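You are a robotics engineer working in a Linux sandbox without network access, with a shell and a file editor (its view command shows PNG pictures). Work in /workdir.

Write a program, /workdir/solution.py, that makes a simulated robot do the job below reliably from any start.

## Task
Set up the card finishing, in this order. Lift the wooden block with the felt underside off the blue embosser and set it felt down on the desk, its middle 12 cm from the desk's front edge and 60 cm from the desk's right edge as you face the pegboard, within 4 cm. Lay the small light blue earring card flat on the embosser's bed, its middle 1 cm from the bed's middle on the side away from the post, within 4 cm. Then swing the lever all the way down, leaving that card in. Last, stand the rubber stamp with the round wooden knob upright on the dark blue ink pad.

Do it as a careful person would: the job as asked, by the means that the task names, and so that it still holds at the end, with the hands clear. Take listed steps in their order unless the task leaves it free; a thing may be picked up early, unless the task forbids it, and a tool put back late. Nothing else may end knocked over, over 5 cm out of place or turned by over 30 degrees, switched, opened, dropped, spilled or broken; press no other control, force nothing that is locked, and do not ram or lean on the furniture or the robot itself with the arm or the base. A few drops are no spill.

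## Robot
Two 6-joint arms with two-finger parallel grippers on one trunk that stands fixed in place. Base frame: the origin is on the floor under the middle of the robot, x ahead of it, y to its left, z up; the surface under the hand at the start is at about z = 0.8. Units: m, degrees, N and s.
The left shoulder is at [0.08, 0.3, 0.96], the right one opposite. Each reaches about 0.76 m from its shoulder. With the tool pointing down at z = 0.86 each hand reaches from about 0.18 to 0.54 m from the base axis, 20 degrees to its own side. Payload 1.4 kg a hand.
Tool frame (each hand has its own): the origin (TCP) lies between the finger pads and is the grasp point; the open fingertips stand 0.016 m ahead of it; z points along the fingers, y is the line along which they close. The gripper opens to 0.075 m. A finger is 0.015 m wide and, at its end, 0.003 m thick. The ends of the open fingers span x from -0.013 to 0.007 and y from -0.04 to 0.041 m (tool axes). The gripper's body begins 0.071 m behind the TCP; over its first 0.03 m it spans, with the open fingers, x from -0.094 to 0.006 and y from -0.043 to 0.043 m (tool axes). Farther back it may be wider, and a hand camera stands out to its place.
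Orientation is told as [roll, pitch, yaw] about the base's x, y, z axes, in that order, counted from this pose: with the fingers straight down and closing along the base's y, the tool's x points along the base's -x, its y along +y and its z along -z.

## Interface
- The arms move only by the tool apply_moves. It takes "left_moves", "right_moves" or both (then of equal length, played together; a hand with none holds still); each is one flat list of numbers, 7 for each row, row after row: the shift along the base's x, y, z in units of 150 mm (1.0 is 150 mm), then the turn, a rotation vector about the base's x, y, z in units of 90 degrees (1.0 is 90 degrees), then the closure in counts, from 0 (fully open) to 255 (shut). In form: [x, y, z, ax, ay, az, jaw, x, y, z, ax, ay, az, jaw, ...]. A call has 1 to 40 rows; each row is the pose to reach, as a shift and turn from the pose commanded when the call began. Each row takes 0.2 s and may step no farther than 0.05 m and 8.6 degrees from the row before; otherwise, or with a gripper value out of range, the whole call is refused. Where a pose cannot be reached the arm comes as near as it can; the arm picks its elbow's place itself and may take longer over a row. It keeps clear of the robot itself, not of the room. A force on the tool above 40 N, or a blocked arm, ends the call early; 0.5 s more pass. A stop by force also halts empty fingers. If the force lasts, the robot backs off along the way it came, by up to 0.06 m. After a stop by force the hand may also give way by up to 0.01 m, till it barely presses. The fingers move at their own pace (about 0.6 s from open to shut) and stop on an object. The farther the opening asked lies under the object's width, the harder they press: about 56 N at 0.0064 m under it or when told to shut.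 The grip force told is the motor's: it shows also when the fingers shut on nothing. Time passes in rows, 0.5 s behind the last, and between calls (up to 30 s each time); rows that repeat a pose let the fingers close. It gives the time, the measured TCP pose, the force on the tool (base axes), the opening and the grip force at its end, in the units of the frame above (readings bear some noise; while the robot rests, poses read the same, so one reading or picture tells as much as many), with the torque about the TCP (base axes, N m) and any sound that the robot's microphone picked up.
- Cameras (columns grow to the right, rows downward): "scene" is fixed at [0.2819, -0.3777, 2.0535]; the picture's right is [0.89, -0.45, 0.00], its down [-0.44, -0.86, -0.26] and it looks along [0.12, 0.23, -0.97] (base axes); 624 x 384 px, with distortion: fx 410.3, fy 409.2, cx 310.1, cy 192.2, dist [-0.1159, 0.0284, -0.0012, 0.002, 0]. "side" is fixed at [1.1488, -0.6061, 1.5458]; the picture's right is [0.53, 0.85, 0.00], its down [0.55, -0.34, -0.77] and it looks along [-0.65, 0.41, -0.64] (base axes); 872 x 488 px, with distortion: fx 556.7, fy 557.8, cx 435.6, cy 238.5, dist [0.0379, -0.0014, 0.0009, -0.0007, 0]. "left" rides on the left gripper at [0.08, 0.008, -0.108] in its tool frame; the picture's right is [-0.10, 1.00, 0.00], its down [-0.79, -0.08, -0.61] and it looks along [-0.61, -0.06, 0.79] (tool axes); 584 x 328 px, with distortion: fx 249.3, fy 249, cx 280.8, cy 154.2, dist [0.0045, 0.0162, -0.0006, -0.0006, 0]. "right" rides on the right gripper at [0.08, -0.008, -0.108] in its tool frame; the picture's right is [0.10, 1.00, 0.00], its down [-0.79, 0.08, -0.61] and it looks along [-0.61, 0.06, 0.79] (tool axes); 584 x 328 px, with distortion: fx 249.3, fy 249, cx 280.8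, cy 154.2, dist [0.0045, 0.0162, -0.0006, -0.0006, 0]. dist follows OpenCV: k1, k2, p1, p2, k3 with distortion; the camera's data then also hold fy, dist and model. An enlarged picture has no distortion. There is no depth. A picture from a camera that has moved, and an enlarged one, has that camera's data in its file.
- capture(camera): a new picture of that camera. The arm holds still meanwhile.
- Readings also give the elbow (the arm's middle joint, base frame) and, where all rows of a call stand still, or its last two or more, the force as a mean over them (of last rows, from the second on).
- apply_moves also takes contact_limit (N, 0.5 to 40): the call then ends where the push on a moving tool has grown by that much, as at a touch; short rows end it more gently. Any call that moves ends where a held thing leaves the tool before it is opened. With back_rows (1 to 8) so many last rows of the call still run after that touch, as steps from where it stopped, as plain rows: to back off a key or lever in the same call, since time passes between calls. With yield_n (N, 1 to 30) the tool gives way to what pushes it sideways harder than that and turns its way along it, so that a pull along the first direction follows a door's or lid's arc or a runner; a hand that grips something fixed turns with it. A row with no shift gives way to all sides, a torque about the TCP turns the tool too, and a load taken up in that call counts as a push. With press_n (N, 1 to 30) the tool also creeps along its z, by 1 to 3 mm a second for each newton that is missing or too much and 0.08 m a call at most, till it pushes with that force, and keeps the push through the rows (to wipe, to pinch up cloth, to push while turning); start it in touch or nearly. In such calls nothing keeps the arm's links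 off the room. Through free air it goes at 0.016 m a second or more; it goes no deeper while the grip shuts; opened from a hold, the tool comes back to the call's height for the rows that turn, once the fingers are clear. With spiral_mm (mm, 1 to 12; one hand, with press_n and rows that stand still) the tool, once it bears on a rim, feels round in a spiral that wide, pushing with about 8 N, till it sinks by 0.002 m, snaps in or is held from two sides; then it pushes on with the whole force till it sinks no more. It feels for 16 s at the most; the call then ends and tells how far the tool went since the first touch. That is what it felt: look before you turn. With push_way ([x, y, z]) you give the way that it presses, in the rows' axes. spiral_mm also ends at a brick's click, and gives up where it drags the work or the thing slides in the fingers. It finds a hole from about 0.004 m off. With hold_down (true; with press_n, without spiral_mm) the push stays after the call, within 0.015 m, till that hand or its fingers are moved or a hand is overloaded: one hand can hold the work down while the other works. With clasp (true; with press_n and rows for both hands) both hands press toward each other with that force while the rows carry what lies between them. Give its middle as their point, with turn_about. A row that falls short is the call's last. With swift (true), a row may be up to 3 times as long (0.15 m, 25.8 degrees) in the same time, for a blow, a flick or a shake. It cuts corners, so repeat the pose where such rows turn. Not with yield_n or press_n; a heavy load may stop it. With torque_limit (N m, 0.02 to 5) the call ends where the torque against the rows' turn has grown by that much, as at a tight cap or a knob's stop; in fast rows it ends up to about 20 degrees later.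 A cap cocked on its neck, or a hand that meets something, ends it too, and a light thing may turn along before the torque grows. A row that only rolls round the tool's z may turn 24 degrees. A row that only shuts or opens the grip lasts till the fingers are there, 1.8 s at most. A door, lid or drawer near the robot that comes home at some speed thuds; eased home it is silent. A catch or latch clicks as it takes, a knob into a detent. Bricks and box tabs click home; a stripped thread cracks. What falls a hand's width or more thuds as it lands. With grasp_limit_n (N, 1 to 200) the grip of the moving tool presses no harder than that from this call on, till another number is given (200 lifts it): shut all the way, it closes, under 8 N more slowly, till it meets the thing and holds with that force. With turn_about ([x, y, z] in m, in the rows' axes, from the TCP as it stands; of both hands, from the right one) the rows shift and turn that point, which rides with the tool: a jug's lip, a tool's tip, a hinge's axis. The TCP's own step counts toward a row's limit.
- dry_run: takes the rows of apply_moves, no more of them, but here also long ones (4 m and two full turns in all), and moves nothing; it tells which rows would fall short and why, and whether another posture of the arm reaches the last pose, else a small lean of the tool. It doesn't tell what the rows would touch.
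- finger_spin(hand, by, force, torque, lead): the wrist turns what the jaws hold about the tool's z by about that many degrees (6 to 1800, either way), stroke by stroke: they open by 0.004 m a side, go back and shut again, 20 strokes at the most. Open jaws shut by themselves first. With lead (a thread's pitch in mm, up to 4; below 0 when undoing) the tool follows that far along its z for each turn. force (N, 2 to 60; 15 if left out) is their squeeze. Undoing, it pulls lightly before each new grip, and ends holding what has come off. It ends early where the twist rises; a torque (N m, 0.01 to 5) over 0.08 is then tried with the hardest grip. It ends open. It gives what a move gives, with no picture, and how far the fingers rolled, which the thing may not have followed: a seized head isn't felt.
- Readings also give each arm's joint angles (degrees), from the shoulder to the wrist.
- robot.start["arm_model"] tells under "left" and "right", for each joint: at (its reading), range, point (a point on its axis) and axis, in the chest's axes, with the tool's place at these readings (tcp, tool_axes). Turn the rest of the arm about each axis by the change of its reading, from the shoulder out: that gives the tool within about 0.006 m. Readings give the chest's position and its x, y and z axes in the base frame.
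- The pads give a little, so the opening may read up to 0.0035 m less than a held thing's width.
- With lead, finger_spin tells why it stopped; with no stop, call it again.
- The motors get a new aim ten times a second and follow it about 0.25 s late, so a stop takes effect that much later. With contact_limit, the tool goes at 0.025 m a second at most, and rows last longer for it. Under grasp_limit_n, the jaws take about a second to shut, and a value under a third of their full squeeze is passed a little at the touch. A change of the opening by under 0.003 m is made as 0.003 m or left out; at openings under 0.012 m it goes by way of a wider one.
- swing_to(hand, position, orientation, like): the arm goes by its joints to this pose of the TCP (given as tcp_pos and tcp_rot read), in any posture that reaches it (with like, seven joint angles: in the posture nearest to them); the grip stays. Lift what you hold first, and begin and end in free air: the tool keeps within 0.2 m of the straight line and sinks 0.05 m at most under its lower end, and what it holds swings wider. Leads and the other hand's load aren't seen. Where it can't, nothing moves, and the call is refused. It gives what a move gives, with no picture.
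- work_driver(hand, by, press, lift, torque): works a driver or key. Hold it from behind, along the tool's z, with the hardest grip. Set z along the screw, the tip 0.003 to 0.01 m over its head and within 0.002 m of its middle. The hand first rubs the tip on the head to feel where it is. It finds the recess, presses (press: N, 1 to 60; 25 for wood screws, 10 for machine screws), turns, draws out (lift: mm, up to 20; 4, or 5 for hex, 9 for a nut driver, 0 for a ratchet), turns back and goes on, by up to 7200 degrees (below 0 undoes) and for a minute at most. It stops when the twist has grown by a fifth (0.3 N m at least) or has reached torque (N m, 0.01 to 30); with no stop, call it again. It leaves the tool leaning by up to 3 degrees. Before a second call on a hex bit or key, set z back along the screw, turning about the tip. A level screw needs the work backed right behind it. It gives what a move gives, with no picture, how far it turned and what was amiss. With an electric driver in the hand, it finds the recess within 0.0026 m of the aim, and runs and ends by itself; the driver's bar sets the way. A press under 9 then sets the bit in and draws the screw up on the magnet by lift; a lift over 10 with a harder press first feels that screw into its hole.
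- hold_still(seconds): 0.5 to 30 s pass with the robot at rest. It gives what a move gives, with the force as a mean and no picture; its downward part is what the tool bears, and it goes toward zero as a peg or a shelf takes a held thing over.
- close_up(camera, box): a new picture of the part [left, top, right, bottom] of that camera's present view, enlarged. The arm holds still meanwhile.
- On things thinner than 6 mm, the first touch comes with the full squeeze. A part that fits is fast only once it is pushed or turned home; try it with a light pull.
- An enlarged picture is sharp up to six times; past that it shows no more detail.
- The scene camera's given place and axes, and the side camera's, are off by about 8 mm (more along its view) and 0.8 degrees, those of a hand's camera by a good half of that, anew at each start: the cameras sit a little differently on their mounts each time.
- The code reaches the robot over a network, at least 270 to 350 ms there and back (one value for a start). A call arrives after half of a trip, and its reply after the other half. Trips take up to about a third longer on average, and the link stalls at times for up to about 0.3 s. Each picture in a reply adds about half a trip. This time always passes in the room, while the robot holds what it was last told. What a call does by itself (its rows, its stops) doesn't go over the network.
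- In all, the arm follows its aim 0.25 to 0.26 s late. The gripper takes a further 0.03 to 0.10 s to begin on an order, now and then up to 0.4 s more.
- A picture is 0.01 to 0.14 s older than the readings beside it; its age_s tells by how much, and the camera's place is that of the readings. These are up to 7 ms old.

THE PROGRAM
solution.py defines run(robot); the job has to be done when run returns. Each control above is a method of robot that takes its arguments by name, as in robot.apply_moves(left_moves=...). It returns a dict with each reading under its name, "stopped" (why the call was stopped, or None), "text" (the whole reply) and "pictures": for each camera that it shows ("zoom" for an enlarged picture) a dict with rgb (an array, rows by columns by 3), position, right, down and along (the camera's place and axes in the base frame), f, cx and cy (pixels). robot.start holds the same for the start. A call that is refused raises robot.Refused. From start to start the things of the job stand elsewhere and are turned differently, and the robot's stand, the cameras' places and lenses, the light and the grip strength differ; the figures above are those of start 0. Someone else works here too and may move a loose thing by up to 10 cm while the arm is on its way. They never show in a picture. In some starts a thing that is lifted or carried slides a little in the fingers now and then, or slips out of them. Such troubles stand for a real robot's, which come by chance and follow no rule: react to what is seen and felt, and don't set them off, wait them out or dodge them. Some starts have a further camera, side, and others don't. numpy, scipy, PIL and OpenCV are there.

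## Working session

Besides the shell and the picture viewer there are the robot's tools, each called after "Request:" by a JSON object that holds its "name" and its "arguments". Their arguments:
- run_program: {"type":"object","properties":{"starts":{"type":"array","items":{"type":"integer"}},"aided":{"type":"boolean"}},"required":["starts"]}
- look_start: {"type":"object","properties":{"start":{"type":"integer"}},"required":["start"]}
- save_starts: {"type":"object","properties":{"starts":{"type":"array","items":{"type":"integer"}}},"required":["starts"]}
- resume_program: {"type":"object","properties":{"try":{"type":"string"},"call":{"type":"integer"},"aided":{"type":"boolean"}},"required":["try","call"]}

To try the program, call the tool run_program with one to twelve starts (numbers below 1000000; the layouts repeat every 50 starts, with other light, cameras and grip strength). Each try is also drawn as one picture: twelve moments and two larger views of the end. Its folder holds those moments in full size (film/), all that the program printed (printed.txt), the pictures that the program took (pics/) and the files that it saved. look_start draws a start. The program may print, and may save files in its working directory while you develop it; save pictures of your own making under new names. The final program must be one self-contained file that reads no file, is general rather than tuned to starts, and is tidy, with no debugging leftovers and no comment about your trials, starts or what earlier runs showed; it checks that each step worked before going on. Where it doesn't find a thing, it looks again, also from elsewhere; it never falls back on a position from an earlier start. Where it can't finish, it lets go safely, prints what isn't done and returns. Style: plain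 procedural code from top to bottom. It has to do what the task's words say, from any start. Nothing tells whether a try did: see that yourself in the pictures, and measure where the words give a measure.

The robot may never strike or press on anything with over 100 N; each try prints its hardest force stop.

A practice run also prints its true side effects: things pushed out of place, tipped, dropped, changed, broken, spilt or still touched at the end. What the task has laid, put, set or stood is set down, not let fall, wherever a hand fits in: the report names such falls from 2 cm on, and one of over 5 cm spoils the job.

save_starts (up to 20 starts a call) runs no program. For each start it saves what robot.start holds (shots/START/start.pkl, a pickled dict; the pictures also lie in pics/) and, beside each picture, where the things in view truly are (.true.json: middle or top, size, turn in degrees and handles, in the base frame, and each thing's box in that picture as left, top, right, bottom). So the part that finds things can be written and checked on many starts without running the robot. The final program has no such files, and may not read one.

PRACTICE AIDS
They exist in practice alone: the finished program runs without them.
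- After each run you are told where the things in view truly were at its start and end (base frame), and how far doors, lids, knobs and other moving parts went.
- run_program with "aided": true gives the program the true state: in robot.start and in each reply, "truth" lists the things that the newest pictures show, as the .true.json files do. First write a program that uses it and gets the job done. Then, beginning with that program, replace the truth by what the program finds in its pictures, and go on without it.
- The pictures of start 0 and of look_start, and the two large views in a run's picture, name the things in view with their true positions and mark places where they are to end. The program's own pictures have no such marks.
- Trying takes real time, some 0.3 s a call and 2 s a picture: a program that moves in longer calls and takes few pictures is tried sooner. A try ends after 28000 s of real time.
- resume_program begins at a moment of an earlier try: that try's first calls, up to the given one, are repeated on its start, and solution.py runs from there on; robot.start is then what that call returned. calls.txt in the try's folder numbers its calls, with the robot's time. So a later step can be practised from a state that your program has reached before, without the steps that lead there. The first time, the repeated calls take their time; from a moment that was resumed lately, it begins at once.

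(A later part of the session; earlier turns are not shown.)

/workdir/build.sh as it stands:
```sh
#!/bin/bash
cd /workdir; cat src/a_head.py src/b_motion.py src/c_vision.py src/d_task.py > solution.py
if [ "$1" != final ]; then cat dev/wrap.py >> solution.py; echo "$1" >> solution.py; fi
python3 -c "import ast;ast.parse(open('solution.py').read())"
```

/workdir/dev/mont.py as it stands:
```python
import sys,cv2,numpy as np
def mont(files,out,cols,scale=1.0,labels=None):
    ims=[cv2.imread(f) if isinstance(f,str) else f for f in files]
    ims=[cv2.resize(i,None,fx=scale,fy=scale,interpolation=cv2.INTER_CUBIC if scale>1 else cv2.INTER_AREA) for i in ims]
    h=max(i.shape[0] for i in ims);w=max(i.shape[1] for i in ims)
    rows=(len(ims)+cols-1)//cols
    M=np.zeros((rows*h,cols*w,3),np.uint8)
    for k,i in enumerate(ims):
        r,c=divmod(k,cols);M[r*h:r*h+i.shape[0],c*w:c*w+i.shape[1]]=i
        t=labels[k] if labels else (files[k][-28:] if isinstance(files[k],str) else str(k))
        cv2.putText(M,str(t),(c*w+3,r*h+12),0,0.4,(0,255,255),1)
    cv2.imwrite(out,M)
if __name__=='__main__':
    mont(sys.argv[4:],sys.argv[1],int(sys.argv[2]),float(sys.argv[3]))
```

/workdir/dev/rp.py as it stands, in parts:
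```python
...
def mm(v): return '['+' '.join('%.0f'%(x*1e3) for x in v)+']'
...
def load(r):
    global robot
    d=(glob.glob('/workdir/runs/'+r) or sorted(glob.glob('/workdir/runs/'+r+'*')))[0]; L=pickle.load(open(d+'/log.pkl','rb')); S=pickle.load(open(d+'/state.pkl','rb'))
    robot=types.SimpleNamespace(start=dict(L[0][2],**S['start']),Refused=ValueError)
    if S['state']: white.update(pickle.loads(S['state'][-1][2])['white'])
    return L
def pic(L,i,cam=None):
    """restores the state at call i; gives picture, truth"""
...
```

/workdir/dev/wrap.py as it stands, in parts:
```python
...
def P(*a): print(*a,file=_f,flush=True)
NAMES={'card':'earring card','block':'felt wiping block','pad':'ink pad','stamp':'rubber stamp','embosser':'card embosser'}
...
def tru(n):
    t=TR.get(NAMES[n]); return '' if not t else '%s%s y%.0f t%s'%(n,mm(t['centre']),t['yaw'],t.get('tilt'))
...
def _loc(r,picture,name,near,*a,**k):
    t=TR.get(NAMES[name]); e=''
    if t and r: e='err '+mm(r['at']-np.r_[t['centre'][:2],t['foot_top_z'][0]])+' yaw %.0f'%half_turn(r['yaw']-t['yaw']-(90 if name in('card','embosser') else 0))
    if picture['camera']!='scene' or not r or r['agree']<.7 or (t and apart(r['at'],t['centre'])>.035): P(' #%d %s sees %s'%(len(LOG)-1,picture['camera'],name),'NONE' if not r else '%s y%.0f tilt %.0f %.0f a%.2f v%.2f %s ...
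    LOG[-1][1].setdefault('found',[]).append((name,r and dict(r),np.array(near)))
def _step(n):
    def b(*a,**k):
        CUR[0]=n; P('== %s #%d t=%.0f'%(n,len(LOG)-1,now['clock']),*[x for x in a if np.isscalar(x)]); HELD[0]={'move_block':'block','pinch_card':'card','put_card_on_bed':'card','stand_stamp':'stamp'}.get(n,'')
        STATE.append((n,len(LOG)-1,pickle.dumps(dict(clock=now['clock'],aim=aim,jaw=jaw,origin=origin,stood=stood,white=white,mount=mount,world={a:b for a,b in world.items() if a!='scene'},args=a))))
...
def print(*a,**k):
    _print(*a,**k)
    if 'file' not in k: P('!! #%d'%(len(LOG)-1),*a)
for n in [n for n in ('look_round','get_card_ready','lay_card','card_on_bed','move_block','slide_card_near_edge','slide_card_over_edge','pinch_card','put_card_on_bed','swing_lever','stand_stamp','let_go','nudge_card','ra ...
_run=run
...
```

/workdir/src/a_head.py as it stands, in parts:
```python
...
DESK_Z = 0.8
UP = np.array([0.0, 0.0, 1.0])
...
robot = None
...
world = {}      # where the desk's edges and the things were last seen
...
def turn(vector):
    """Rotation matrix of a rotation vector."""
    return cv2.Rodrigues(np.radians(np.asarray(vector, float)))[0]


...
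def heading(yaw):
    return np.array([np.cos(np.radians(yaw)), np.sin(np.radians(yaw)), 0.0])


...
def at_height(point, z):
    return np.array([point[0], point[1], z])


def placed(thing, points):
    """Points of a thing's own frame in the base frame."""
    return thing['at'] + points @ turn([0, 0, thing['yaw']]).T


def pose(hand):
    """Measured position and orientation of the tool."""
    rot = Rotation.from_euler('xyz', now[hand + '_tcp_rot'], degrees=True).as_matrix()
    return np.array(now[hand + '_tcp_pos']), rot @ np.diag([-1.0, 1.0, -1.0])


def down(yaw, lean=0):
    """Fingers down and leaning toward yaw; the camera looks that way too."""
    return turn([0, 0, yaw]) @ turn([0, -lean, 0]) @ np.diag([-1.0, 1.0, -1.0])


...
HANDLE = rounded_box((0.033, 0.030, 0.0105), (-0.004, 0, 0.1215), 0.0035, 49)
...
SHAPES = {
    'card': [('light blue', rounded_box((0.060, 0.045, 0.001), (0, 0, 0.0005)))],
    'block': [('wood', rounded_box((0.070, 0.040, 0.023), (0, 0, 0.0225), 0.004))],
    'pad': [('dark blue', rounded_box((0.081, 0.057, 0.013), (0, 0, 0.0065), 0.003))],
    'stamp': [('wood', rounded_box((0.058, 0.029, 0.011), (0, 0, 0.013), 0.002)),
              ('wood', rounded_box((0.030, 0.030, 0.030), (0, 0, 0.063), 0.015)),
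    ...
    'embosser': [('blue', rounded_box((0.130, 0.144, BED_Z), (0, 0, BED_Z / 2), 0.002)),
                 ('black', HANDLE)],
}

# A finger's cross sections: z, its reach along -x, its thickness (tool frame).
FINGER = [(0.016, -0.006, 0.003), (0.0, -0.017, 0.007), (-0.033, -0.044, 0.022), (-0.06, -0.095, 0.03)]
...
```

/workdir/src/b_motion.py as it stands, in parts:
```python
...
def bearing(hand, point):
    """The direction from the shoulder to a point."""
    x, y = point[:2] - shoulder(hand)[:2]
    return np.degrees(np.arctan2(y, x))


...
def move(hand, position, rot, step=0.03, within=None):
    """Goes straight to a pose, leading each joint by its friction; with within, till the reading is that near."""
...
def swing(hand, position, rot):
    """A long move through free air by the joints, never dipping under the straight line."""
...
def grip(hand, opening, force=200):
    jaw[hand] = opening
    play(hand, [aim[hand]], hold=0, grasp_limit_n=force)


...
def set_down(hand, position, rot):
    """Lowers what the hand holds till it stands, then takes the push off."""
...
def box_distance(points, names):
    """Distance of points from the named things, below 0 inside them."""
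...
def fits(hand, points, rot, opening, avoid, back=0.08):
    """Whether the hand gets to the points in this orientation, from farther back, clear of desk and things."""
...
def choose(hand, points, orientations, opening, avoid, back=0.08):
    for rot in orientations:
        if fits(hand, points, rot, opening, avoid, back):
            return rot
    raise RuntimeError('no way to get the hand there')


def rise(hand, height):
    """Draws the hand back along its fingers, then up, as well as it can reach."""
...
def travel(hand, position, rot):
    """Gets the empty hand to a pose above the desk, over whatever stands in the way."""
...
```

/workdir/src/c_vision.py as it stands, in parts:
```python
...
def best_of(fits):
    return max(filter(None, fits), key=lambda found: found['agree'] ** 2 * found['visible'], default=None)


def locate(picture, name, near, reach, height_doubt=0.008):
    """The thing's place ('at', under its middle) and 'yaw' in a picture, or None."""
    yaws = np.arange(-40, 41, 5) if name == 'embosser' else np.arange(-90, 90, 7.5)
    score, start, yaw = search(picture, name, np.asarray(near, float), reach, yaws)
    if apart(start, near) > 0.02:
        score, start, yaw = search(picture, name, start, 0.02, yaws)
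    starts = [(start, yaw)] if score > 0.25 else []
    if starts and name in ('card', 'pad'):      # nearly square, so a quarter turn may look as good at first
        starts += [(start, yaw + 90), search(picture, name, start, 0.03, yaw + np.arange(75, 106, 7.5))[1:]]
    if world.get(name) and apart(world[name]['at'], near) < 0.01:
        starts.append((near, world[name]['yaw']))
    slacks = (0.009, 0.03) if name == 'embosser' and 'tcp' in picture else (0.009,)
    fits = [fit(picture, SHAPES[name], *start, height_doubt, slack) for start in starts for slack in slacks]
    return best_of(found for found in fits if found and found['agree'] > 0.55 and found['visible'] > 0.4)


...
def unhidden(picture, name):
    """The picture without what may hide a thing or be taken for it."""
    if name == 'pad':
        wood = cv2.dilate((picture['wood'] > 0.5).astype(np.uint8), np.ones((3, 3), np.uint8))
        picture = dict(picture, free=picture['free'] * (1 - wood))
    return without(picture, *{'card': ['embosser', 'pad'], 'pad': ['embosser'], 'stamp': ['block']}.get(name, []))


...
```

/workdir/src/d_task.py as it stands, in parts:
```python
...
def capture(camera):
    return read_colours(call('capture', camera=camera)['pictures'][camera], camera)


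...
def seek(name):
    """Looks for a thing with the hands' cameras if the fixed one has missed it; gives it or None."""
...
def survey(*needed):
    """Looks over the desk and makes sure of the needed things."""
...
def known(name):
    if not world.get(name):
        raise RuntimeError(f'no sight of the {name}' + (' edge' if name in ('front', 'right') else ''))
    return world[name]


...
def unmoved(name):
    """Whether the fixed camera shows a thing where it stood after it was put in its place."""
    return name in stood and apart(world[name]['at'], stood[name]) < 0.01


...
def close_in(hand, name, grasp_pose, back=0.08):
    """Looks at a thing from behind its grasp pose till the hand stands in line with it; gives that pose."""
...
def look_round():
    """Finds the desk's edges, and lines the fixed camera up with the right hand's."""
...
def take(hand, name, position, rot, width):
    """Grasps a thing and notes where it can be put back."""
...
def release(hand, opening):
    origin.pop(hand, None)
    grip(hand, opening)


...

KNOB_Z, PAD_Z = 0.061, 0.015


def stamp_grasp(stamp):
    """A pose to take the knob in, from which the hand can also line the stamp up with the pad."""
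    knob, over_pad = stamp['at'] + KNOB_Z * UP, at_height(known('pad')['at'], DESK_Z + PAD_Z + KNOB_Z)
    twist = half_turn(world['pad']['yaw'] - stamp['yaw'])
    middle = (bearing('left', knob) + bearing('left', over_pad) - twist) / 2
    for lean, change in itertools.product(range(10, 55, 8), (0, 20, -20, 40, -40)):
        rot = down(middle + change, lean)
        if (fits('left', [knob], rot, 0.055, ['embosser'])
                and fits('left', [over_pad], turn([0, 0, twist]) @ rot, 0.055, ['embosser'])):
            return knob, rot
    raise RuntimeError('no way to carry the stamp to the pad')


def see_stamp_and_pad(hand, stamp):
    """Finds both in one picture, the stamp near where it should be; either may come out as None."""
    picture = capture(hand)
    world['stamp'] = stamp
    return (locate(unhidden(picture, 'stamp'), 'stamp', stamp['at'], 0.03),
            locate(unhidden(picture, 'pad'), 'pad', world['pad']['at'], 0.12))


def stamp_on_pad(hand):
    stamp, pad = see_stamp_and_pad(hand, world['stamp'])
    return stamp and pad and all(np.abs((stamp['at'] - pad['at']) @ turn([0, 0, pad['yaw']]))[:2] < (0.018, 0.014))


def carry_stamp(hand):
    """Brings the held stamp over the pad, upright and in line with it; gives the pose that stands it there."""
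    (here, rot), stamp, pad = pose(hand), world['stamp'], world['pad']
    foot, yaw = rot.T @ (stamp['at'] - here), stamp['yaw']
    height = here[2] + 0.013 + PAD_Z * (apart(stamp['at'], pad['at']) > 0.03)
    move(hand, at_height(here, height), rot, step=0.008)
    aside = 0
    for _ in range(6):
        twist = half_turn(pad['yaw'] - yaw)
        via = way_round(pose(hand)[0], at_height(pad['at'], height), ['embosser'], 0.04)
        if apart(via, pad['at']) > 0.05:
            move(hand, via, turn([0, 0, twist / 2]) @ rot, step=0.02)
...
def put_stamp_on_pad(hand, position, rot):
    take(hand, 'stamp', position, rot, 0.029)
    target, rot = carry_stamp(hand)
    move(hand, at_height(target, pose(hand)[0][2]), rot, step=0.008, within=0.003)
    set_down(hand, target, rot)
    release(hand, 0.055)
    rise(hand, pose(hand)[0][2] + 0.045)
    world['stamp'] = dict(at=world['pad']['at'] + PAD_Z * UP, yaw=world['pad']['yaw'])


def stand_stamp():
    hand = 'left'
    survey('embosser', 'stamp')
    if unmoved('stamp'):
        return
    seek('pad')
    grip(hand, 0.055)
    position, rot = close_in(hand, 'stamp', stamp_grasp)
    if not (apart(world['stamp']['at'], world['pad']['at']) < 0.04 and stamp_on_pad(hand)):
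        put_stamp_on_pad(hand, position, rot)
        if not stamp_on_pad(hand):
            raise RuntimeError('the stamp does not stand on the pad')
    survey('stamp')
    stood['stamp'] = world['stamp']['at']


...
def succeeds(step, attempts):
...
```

View /workdir/dev/m1.png

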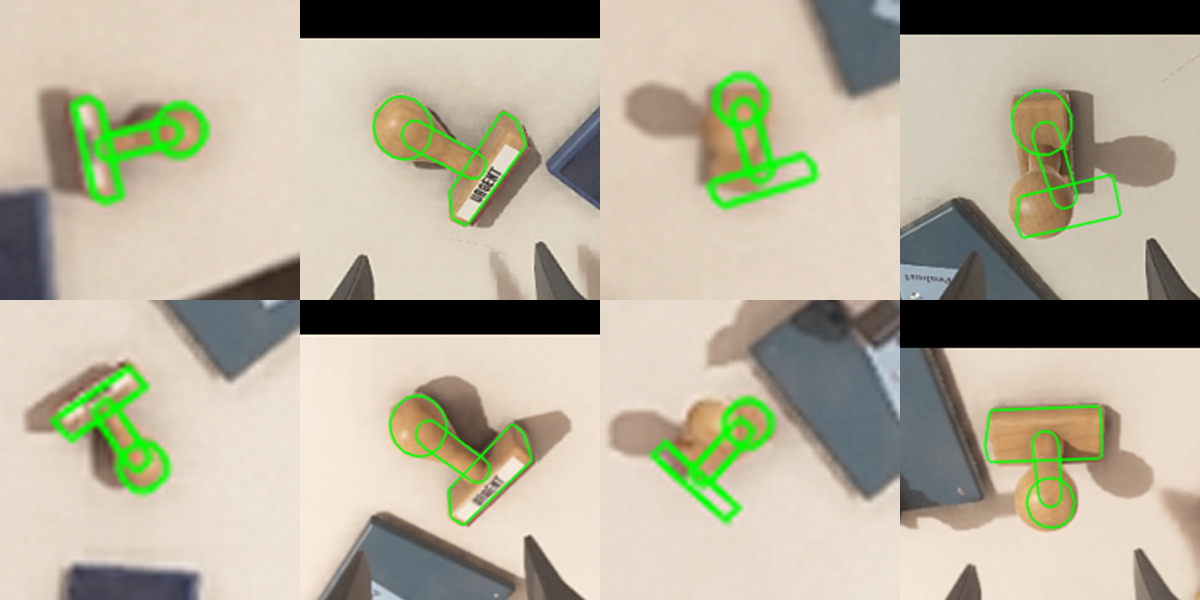

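```bash
cd /workdir; cat > dev/t_top2.py <<'EOF'
exec(open('/workdir/dev/rp.py').read())
L=load('055_start115'); p,T=pic(L,216)
print({k:world[k] and mm(world[k]['at']) for k in ('embosser','pad','stamp')})
world['pad']=None
for at in ((.385,.127),(.46,.10),(.52,.15),(.33,.2),(.56,.2),(.4,.3)):
  out=[]
  for yaw in range(-180,180,30):
    st=dict(at=np.r_[at,.8],yaw=yaw); knob=placed(st,np.array([.022,0,.019])); r='  --  '
    for flip,lean in ((0,-30),(180,40),(0,-20),(180,30),(180,20),(0,-10)):
        rot=down(yaw+flip,lean)
        if fits('left',[knob],rot,.055,['embosser','pad']):
            tw=next((tw for tw in (0,30,-30,60,-60,90,-90,120,-120) if fits('left',[st['at']+KNOB_Z*UP],turn([0,0,tw])@turn(90*heading(yaw-90))@rot,.055,['embosser','pad'])),None)
            if tw is not None: r='%3d/%3d'%(lean,tw); break
            r='%3d/ --'%lean
    out.append(r)
  print(at,' | '.join(out))
EOF
time python3 dev/t_top2.py
```

```text
{'embosser': '[513 -43 800]', 'pad': '[343 238 800]', 'stamp': '[447 86 806]'}
(0.385, 0.127)  40/ 90 | -30/ 60 | -30/ 30 | -10/ -- |   --   |   --   |   --   | -10/ -- | -30/-30 | -30/-60 |  40/-90 |  40/120
(0.46, 0.1)  40/ 90 | -30/ 60 | -30/ 30 |   --   |   --   |   --   |   --   |   --   | -10/ -- | -30/-60 |  40/-90 |  40/120
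(0.52, 0.15)  40/ 90 |  40/ 60 | -30/ 30 |   --   |   --   |   --   |   --   |   --   |   --   | -30/-60 |  20/ -- |  40/120
(0.33, 0.2)  40/ 90 | -30/ 90 | -30/ 60 | -30/ 30 | -10/ -- | -10/ -- | -10/ -- | -10/ -- | -30/-30 | -30/-60 |  40/-60 |  40/-90
(0.56, 0.2)  40/-120 |  20/ -- | -30/ 60 |   --   |   --   |   --   |   --   |   --   |   --   |   --   |  40/-60 |  40/-90
(0.4, 0.3)  40/120 |  40/ 90 | -30/ 60 | -30/ 30 | -10/ -- | -10/ -- | -10/ -- | -10/ -- | -10/ -- | -30/-30 | -30/-60 |  40/-90
real	0m5.879s
user	0m5.966s
sys	0m0.062s
```

```bash
cd /workdir; rm -rf src_bak_055; cp -r src src_bak_055; python3 - <<'EOF'
import re
def sub(f,a,b):
    s=open(f).read(); assert s.count(a)==1,(f,a,s.count(a)); open(f,'w').write(s.replace(a,b))
sub('src/a_head.py',"""                 ('black', HANDLE)],
}
""","""                 ('black', HANDLE)],
}
SHAPES['toppled stamp'] = [(colour, points[:, [2, 0, 1]] + [-0.039, 0, 0.015]) for colour, points in SHAPES['stamp']]
""")
sub('src/c_vision.py',"""    yaws = np.arange(-40, 41, 5) if name == 'embosser' else np.arange(-90, 90, 7.5)
""","""    yaws = np.arange(*{'embosser': (-40, 41, 5), 'toppled stamp': (-180, 180, 7.5)}.get(name, (-90, 90, 7.5)))
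""")
sub('src/d_task.py',"""KNOB_Z, PAD_Z = 0.061, 0.015

""","""KNOB_Z, PAD_Z = 0.061, 0.015
LYING_KNOB = np.array([0.022, 0.0, 0.019])      # where the toppled stamp is taken, in its own frame


def stamp_has_toppled(hand):
    \"\"\"Only a close look tells a lying stamp from a standing one.\"\"\"
    near = at_height((world['stamp'] or known('pad'))['at'], DESK_Z)
    rot = choose(hand, [near + 0.1 * UP], [down(bearing(hand, near), lean) for lean in (10, 25, 40)], 0.055, [])
    travel(hand, near + 0.03 * UP - 0.11 * rot[:, 2], rot)
    picture = unhidden(capture(hand), 'stamp')
    standing, lying = (locate(picture, name, near, 0.12) for name in ('stamp', 'toppled stamp'))
    world['stamp'], world['toppled stamp'] = standing, lying
    return lying and lying is best_of([standing, lying])


def toppled_grasp(stamp):
    \"\"\"The more the fingers point toward the lying stamp's foot, the less they have to lean once it stands.\"\"\"
    knob = placed(stamp, LYING_KNOB)
    orientations = [rot for lean in (40, 30, 15, 0, -15, -30)
                    for rot in (down(stamp['yaw'] + 180, lean), down(stamp['yaw'], -lean))]
    return knob, choose('left', [knob], orientations, 0.055, ['embosser', 'pad'])


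def turn_toppled_stamp(hand):
    \"\"\"Stands the stamp up on the desk; where the wrist can't do that, it turns the knob toward the robot first.\"\"\"
    position, rot = close_in(hand, 'toppled stamp', toppled_grasp)
    stamp = world['toppled stamp']
    upright = turn(90 * heading(stamp['yaw'] - 90)) @ rot
    side = np.sign(heading(stamp['yaw']) @ heading(bearing(hand, position) + 90))
    ends = [(stamp['at'] + KNOB_Z * UP, turn([0, 0, twist]) @ upright) for twist in sorted(range(-120, 121, 30), key=abs)]
    ends += [(placed(dict(stamp, yaw=stamp['yaw'] + twist), LYING_KNOB), turn([0, 0, twist]) @ rot)
             for twist in side * np.array([120, 90, 60, 30])]
    for target, target_rot in ends:
        if fits(hand, [target], target_rot, 0.055, ['embosser', 'pad']):
            break
    else:
        raise RuntimeError('no way to turn the toppled stamp')
    take(hand, 'stamp', position, rot, 0.029)
    move(hand, at_height(position, target[2] + 0.03), rot, step=0.01)
    swing(hand, target + 0.03 * UP, target_rot)
    move(hand, target + 0.012 * UP, target_rot, step=0.008, within=0.004)
    set_down(hand, target, target_rot)
    release(hand, 0.055)
    rise(hand, DESK_Z + 0.13)
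    world['stamp'] = stamp

""")
sub('src/d_task.py',"""    take(hand, 'stamp', position, rot, 0.029)
    target, rot = carry_stamp(hand)
""","""    world['stamp lifted'] = True
    take(hand, 'stamp', position, rot, 0.029)
    target, rot = carry_stamp(hand)
""")
sub('src/d_task.py',"""    survey('embosser', 'stamp')
    if unmoved('stamp'):
        return
    seek('pad')
    grip(hand, 0.055)
""","""    survey('embosser', 'pad')
    if world['stamp'] and unmoved('stamp'):
        return
    grip(hand, 0.055)
    for _ in range(4):
        if not (world.get('stamp lifted') and stamp_has_toppled(hand)):
            break
        turn_toppled_stamp(hand)
    seek('stamp')
""")
sub('dev/wrap.py',"t=TR.get(NAMES[name]); e=''","t=TR.get(NAMES[name.split()[-1]]); e=''")
sub('dev/wrap.py',"'nudge_card','raise_stamp')","'nudge_card','turn_toppled_stamp')")
sub('dev/wrap.py',"'stand_stamp':'stamp'}","'stand_stamp':'stamp','turn_toppled_stamp':'stamp'}")
EOF
cat > dev/topple.txt <<'EOF'
_cs=carry_stamp; ONCE=set()
def carry_stamp(hand):
    if ONCE: return _cs(hand)
    ONCE.add(1); rng=np.random.default_rng(int(abs(robot.start['right_tcp_pos'][0]*1e6+robot.start['left_tcp_pos'][1]*1e4)))
    (p,R),st,pad=pose(hand),world['stamp'],world['pad']
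    move(hand,p+.025*UP,R,step=.01)
    for _ in range(200):
        tw=rng.uniform(-70,70); sg=rng.choice([-1,1]); q=p+(at_height(pad['at'],p[2])-p)*rng.uniform(0,.7)+np.r_[rng.normal(0,.02,2),.012]
        R2=turn(sg*38*heading(st['yaw']+tw))@turn([0,0,tw])@R
        if box_distance(at_height(q,.805),['pad','embosser'])>.05 and fits(hand,[q],R2,.055,['embosser']): break
    swing(hand,q+.013*UP,R2); move(hand,q,R2); release(hand,.06); P('DROPPED',tru('stamp'))
    raise RuntimeError('the held thing left the tool (test)')
ONLY="look_round(); print(succeeds(stand_stamp,4)); succeeds(survey,1)"
EOF
./build.sh "$(cat dev/topple.txt)"; awk 'length>120{print FILENAME":"FNR": "length}' src/*.py
```

```text
src/d_task.py:591: 122
```

```bash
cd /workdir; python3 - <<'EOF'
f='src/d_task.py'; s=open(f).read()
a="""    ends = [(stamp['at'] + KNOB_Z * UP, turn([0, 0, twist]) @ upright) for twist in sorted(range(-120, 121, 30), key=abs)]
"""
b="""    ends = [(stamp['at'] + KNOB_Z * UP, turn([0, 0, twist]) @ upright)
            for twist in sorted(range(-120, 121, 30), key=abs)]
"""
assert a in s; open(f,'w').write(s.replace(a,b))
EOF
./build.sh "$(cat dev/topple.txt)"
```

```text
(no output)
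```

Request:
{"name": "run_program", "arguments": {"starts": [150,151,152,153,154,155], "aided": true}}

```text
start 150: the program ran to its end; ended at 268 s after 115 calls; force stops 0; side effects: none; picture: runs/056_start150/film.png
truly, at the start (base frame, m): felt wiping block middle [0.545, -0.045, 0.829], turned -90.0 degrees; desk front top [0.48, -0.05, 0.8], turned -90.0 degrees; earring card middle [0.431, -0.15, 0.8], turned -35.0 degrees; embosser bed top [0.56, 0.0, 0.812], turned -90.0 degrees; embosser lever middle [0.584, 0.0, 0.88], turned to -0.0 degrees (shut 0.0, open 45.0); rubber stamp middle [0.478, 0.204, 0.839], turned 108.0 degrees; ink pad middle [0.38, 0.093, 0.807], turned 147.0 degrees; blue jar lid middle [0.665, 0.315, 0.867], turned -90.0 degrees; blue bead jar middle [0.665, 0.315, 0.835], turned -90.0 degrees; red jar lid middle [0.665, 0.24, 0.867], turned -90.0 degrees; red bead jar middle [0.665, 0.24, 0.835], turned -90.0 degrees; white jar lid middle [0.665, 0.39, 0.867], turned -90.0 degrees; white bead jar middle [0.665, 0.39, 0.835], turned -90.0 degrees; bangle middle [0.67, 0.48, 0.803], turned -90.0 degrees; card embosser middle [0.565, 0.0, 0.821], turned -90.0 degrees; wide shallow drawer middle [0.543, -0.039, 0.698], slid to 0.0 (shut 0.0, open 0.36)
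truly, at the end (base frame, m): felt wiping block middle [0.545, -0.045, 0.829], turned -90.0 degrees; desk front top [0.48, -0.05, 0.8], turned -90.0 degrees; earring card middle [0.431, -0.15, 0.8], turned -35.0 degrees; embosser bed top [0.56, 0.0, 0.812], turned -90.0 degrees; embosser lever middle [0.584, 0.0, 0.88], turned to -0.0 degrees (shut 0.0, open 45.0); rubber stamp middle [0.386, 0.094, 0.854], turned 147.0 degrees; ink pad middle [0.38, 0.093, 0.807], turned 147.0 degrees
truly, parts that move: embosser lever turns from 0 (shut) to 45 (open) degrees: -0 at the start, -0 to -0 on the way, -0 at the end; wide shallow drawer slides from 0 (shut) to 360 (open) mm: 0 at the start, 0 to 0 on the way, 0 at the end; right top drawer slides from 0 (shut) to 360 (open) mm: 0 at the start, 0 to 0 on the way, 0 at the end
stand_stamp: the held thing left the tool (test)
True

start 151: the program ran to its end; ended at 157 s after 68 calls; force stops 0; side effects: none; picture: runs/056_start151/film.png
truly, at the start (base frame, m): felt wiping block middle [0.495, -0.045, 0.829], turned -90.0 degrees; desk front top [0.43, -0.05, 0.8], turned -90.0 degrees; earring card middle [0.378, -0.147, 0.8], turned 137.0 degrees; embosser bed top [0.51, 0.0, 0.812], turned -90.0 degrees; embosser lever middle [0.534, 0.0, 0.88], turned to -0.0 degrees (shut 0.0, open 45.0); rubber stamp middle [0.538, 0.29, 0.839], turned 129.0 degrees; ink pad middle [0.371, 0.124, 0.807], turned -175.0 degrees; blue jar lid middle [0.615, 0.315, 0.867], turned -90.0 degrees; blue bead jar middle [0.615, 0.315, 0.835], turned -90.0 degrees; red jar lid middle [0.615, 0.24, 0.867], turned -90.0 degrees; red bead jar middle [0.615, 0.24, 0.835], turned -90.0 degrees; white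 jar lid middle [0.615, 0.39, 0.867], turned -90.0 degrees; white bead jar middle [0.615, 0.39, 0.835], turned -90.0 degrees; bangle middle [0.62, 0.48, 0.803], turned -90.0 degrees; index card middle [0.615, -0.52, 0.801], turned -90.0 degrees; card embosser middle [0.515, 0.0, 0.821], turned -90.0 degrees
truly, at the end (base frame, m): felt wiping block middle [0.495, -0.045, 0.829], turned -90.0 degrees; desk front top [0.43, -0.05, 0.8], turned -90.0 degrees; earring card middle [0.378, -0.147, 0.8], turned 137.0 degrees; embosser bed top [0.51, 0.0, 0.812], turned -90.0 degrees; embosser lever middle [0.534, 0.0, 0.88], turned to -0.0 degrees (shut 0.0, open 45.0); rubber stamp middle [0.376, 0.126, 0.854], turned -173.0 degrees; ink pad middle [0.371, 0.124, 0.807], turned -175.0 degrees
truly, parts that move: embosser lever turns from 0 (shut) to 45 (open) degrees: -0 at the start, -0 to -0 on the way, -0 at the end; wide shallow drawer slides from 0 (shut) to 360 (open) mm: 0 at the start, 0 to 0 on the way, 0 at the end; right top drawer slides from 0 (shut) to 360 (open) mm: 0 at the start, 0 to 0 on the way, 0 at the end; tare key slides from 0 (shut) to 2 (open) mm: -0 at the start, -0 to -0 on the way, -0 at the end
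stand_stamp: the held thing left the tool (test)
True

start 152: the program ran to its end; ended at 480 s after 201 calls; force stops 0; side effects: none; picture: runs/056_start152/film.png
truly, at the start (base frame, m): felt wiping block middle [0.495, 0.005, 0.829], turned -90.0 degrees; desk front top [0.43, 0.0, 0.8], turned -90.0 degrees; earring card middle [0.526, -0.074, 0.8], turned -78.0 degrees; embosser bed top [0.51, 0.05, 0.812], turned -90.0 degrees; embosser lever middle [0.534, 0.05, 0.88], turned to -0.0 degrees (shut 0.0, open 45.0); rubber stamp middle [0.54, 0.294, 0.839], turned 84.0 degrees; ink pad middle [0.372, 0.134, 0.807], turned -87.0 degrees; red jar lid middle [0.615, 0.29, 0.867], turned -90.0 degrees; red bead jar middle [0.615, 0.29, 0.835], turned -90.0 degrees; blue jar lid middle [0.615, 0.365, 0.867], turned -90.0 degrees; blue bead jar middle [0.615, 0.365, 0.835], turned -90.0 degrees; white jar lid middle [0.615, 0.44, 0.867], turned -90.0 degrees; white bead jar middle [0.615, 0.44, 0.835], turned -90.0 degrees; index card middle [0.615, -0.47, 0.801], turned -90.0 degrees; card embosser middle [0.515, 0.05, 0.821], turned -90.0 degrees; bangle middle [0.62, 0.53, 0.803], turned -90.0 degrees
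truly, at the end (base frame, m): felt wiping block middle [0.495, 0.005, 0.829], turned -90.0 degrees; desk front top [0.43, 0.0, 0.8], turned -90.0 degrees; earring card middle [0.526, -0.074, 0.8], turned -78.0 degrees; embosser bed top [0.51, 0.05, 0.812], turned -90.0 degrees; embosser lever middle [0.534, 0.05, 0.88], turned to -0.0 degrees (shut 0.0, open 45.0); rubber stamp middle [0.503, 0.234, 0.839], turned -169.0 degrees; ink pad middle [0.372, 0.134, 0.807], turned -87.0 degrees
truly, parts that move: embosser lever turns from 0 (shut) to 45 (open) degrees: -0 at the start, -0 to -0 on the way, -0 at the end; right top drawer slides from 0 (shut) to 360 (open) mm: 0 at the start, 0 to 0 on the way, 0 at the end; wide shallow drawer slides from 0 (shut) to 360 (open) mm: 0 at the start, 0 to 0 on the way, 0 at the end; counter plus key slides from 0 (shut) to 2 (open) mm: -0 at the start, -0 to -0 on the way, -0 at the end; spray bottle trigger turns from 0 (shut) to 20 (open) degrees: -0 at the start, -0 to -0 on the way, -0 at the end
stand_stamp: the held thing left the tool (test)
stand_stamp: stopped in row 11 (left hand): the held thing left the tool; the commanded pose is now the measured one
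stand_stamp: no sight of the toppled stamp
stand_stamp: a pose is out of reach
False

start 153: the program ran to its end; ended at 208 s after 87 calls; force stops 0; side effects: none; picture: runs/056_start153/film.png
truly, at the start (base frame, m): felt wiping block middle [0.495, -0.045, 0.829], turned -90.0 degrees; desk front top [0.43, -0.05, 0.8], turned -90.0 degrees; earring card middle [0.444, -0.157, 0.8], turned 168.0 degrees; embosser bed top [0.51, 0.0, 0.812], turned -90.0 degrees; embosser lever middle [0.534, 0.0, 0.88], turned to -0.0 degrees (shut 0.0, open 45.0); rubber stamp middle [0.49, 0.245, 0.839], turned -92.0 degrees; ink pad middle [0.411, 0.194, 0.807], turned 165.0 degrees; blue jar lid middle [0.615, 0.315, 0.867], turned -90.0 degrees; blue bead jar middle [0.615, 0.315, 0.835], turned -90.0 degrees; red jar lid middle [0.615, 0.24, 0.867], turned -90.0 degrees; red bead jar middle [0.615, 0.24, 0.835], turned -90.0 degrees; white jar lid middle [0.615, 0.39, 0.867], turned -90.0 degrees; white bead jar middle [0.615, 0.39, 0.835], turned -90.0 degrees; bangle middle [0.62, 0.48, 0.803], turned -90.0 degrees; index card middle [0.615, -0.52, 0.801], turned -90.0 degrees; card embosser middle [0.515, 0.0, 0.821], turned -90.0 degrees
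truly, at the end (base frame, m): felt wiping block middle [0.495, -0.045, 0.829], turned -90.0 degrees; desk front top [0.43, -0.05, 0.8], turned -90.0 degrees; earring card middle [0.444, -0.157, 0.8], turned 168.0 degrees; embosser bed top [0.51, 0.0, 0.812], turned -90.0 degrees; embosser lever middle [0.534, 0.0, 0.88], turned to -0.0 degrees (shut 0.0, open 45.0); rubber stamp middle [0.413, 0.192, 0.854], turned 166.0 degrees; ink pad middle [0.411, 0.194, 0.807], turned 165.0 degrees
truly, parts that move: embosser lever turns from 0 (shut) to 45 (open) degrees: -0 at the start, -0 to -0 on the way, -0 at the end; wide shallow drawer slides from 0 (shut) to 360 (open) mm: 0 at the start, 0 to 0 on the way, 0 at the end; right top drawer slides from 0 (shut) to 360 (open) mm: 0 at the start, 0 to 0 on the way, 0 at the end; tare key slides from 0 (shut) to 2 (open) mm: -0 at the start, -0 to -0 on the way, -0 at the end
stand_stamp: the held thing left the tool (test)
True

start 154: the program ran to its end; ended at 219 s after 92 calls; force stops 0; side effects: none; picture: runs/056_start154/film.png
truly, at the start (base frame, m): felt wiping block middle [0.495, -0.095, 0.829], turned -90.0 degrees; desk front top [0.43, -0.1, 0.8], turned -90.0 degrees; earring card middle [0.336, -0.148, 0.8], turned 51.0 degrees; embosser bed top [0.51, -0.05, 0.812], turned -90.0 degrees; embosser lever middle [0.534, -0.05, 0.88], turned to -0.0 degrees (shut 0.0, open 45.0); rubber stamp middle [0.513, 0.225, 0.839], turned 8.0 degrees; ink pad middle [0.322, -0.014, 0.807], turned -100.0 degrees; blue jar lid middle [0.615, 0.265, 0.867], turned -90.0 degrees; white jar lid middle [0.615, 0.34, 0.867], turned -90.0 degrees; blue bead jar middle [0.615,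 0.265, 0.835], turned -90.0 degrees; white bead jar middle [0.615, 0.34, 0.835], turned -90.0 degrees; red jar lid middle [0.615, 0.19, 0.867], turned -90.0 degrees; red bead jar middle [0.615, 0.19, 0.835], turned -90.0 degrees; bangle middle [0.62, 0.43, 0.803], turned -90.0 degrees; card embosser middle [0.515, -0.05, 0.821], turned -90.0 degrees; wide shallow drawer middle [0.493, -0.089, 0.698], slid to 0.0 (shut 0.0, open 0.36)
truly, at the end (base frame, m): felt wiping block middle [0.495, -0.095, 0.829], turned -90.0 degrees; desk front top [0.43, -0.1, 0.8], turned -90.0 degrees; earring card middle [0.336, -0.148, 0.8], turned 51.0 degrees; embosser bed top [0.51, -0.05, 0.812], turned -90.0 degrees; embosser lever middle [0.534, -0.05, 0.88], turned to -0.0 degrees (shut 0.0, open 45.0); rubber stamp middle [0.325, -0.011, 0.854], turned -104.0 degrees; ink pad middle [0.322, -0.014, 0.807], turned -100.0 degrees
truly, parts that move: embosser lever turns from 0 (shut) to 45 (open) degrees: -0 at the start, -0 to -0 on the way, -0 at the end; wide shallow drawer slides from 0 (shut) to 360 (open) mm: 0 at the start, 0 to 0 on the way, 0 at the end; right top drawer slides from 0 (shut) to 360 (open) mm: 0 at the start, 0 to 0 on the way, 0 at the end; tare key slides from 0 (shut) to 2 (open) mm: -0 at the start, -0 to -0 on the way, -0 at the end
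stand_stamp: the held thing left the tool (test)
True

start 155: the program ran to its end; ended at 194 s after 85 calls; force stops 0; side effects: none; picture: runs/056_start155/film.png
truly, at the start (base frame, m): felt wiping block middle [0.495, -0.095, 0.829], turned -90.0 degrees; desk front top [0.43, -0.1, 0.8], turned -90.0 degrees; earring card middle [0.48, -0.18, 0.8], turned -35.0 degrees; embosser bed top [0.51, -0.05, 0.812], turned -90.0 degrees; embosser lever middle [0.534, -0.05, 0.88], turned to -0.0 degrees (shut 0.0, open 45.0); rubber stamp middle [0.43, 0.203, 0.839], turned -146.0 degrees; ink pad middle [0.333, 0.16, 0.807], turned -2.0 degrees; blue jar lid middle [0.615, 0.265, 0.867], turned -90.0 degrees; white jar lid middle [0.615, 0.34, 0.867], turned -90.0 degrees; blue bead jar middle [0.615, 0.265, 0.835], turned -90.0 degrees; white bead jar middle [0.615, 0.34, 0.835], turned -90.0 degrees; red jar lid middle [0.615, 0.19, 0.867], turned -90.0 degrees; red bead jar middle [0.615, 0.19, 0.835], turned -90.0 degrees; bangle middle [0.62, 0.43, 0.803], turned -90.0 degrees; card embosser middle [0.515, -0.05, 0.821], turned -90.0 degrees; wide shallow drawer middle [0.493, -0.089, 0.698], slid to 0.0 (shut 0.0, open 0.36)
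truly, at the end (base frame, m): felt wiping block middle [0.495, -0.095, 0.829], turned -90.0 degrees; desk front top [0.43, -0.1, 0.8], turned -90.0 degrees; earring card middle [0.48, -0.18, 0.8], turned -35.0 degrees; embosser bed top [0.51, -0.05, 0.812], turned -90.0 degrees; embosser lever middle [0.534, -0.05, 0.88], turned to -0.0 degrees (shut 0.0, open 45.0); rubber stamp middle [0.333, 0.159, 0.854], turned -3.0 degrees; ink pad middle [0.333, 0.16, 0.807], turned -2.0 degrees
truly, parts that move: embosser lever turns from 0 (shut) to 45 (open) degrees: -0 at the start, -0 to -0 on the way, -0 at the end; wide shallow drawer slides from 0 (shut) to 360 (open) mm: 0 at the start, 0 to 0 on the way, 0 at the end; tare key slides from 0 (shut) to 2 (open) mm: -0 at the start, -0 to -0 on the way, -0 at the end; right top drawer slides from 0 (shut) to 360 (open) mm: 0 at the start, 0 to 0 on the way, 0 at the end; left top drawer slides from 0 (shut) to 360 (open) mm: 0 at the start, 0 to 0 on the way, 0 at the end
stand_stamp: the held thing left the tool (test)
True
```

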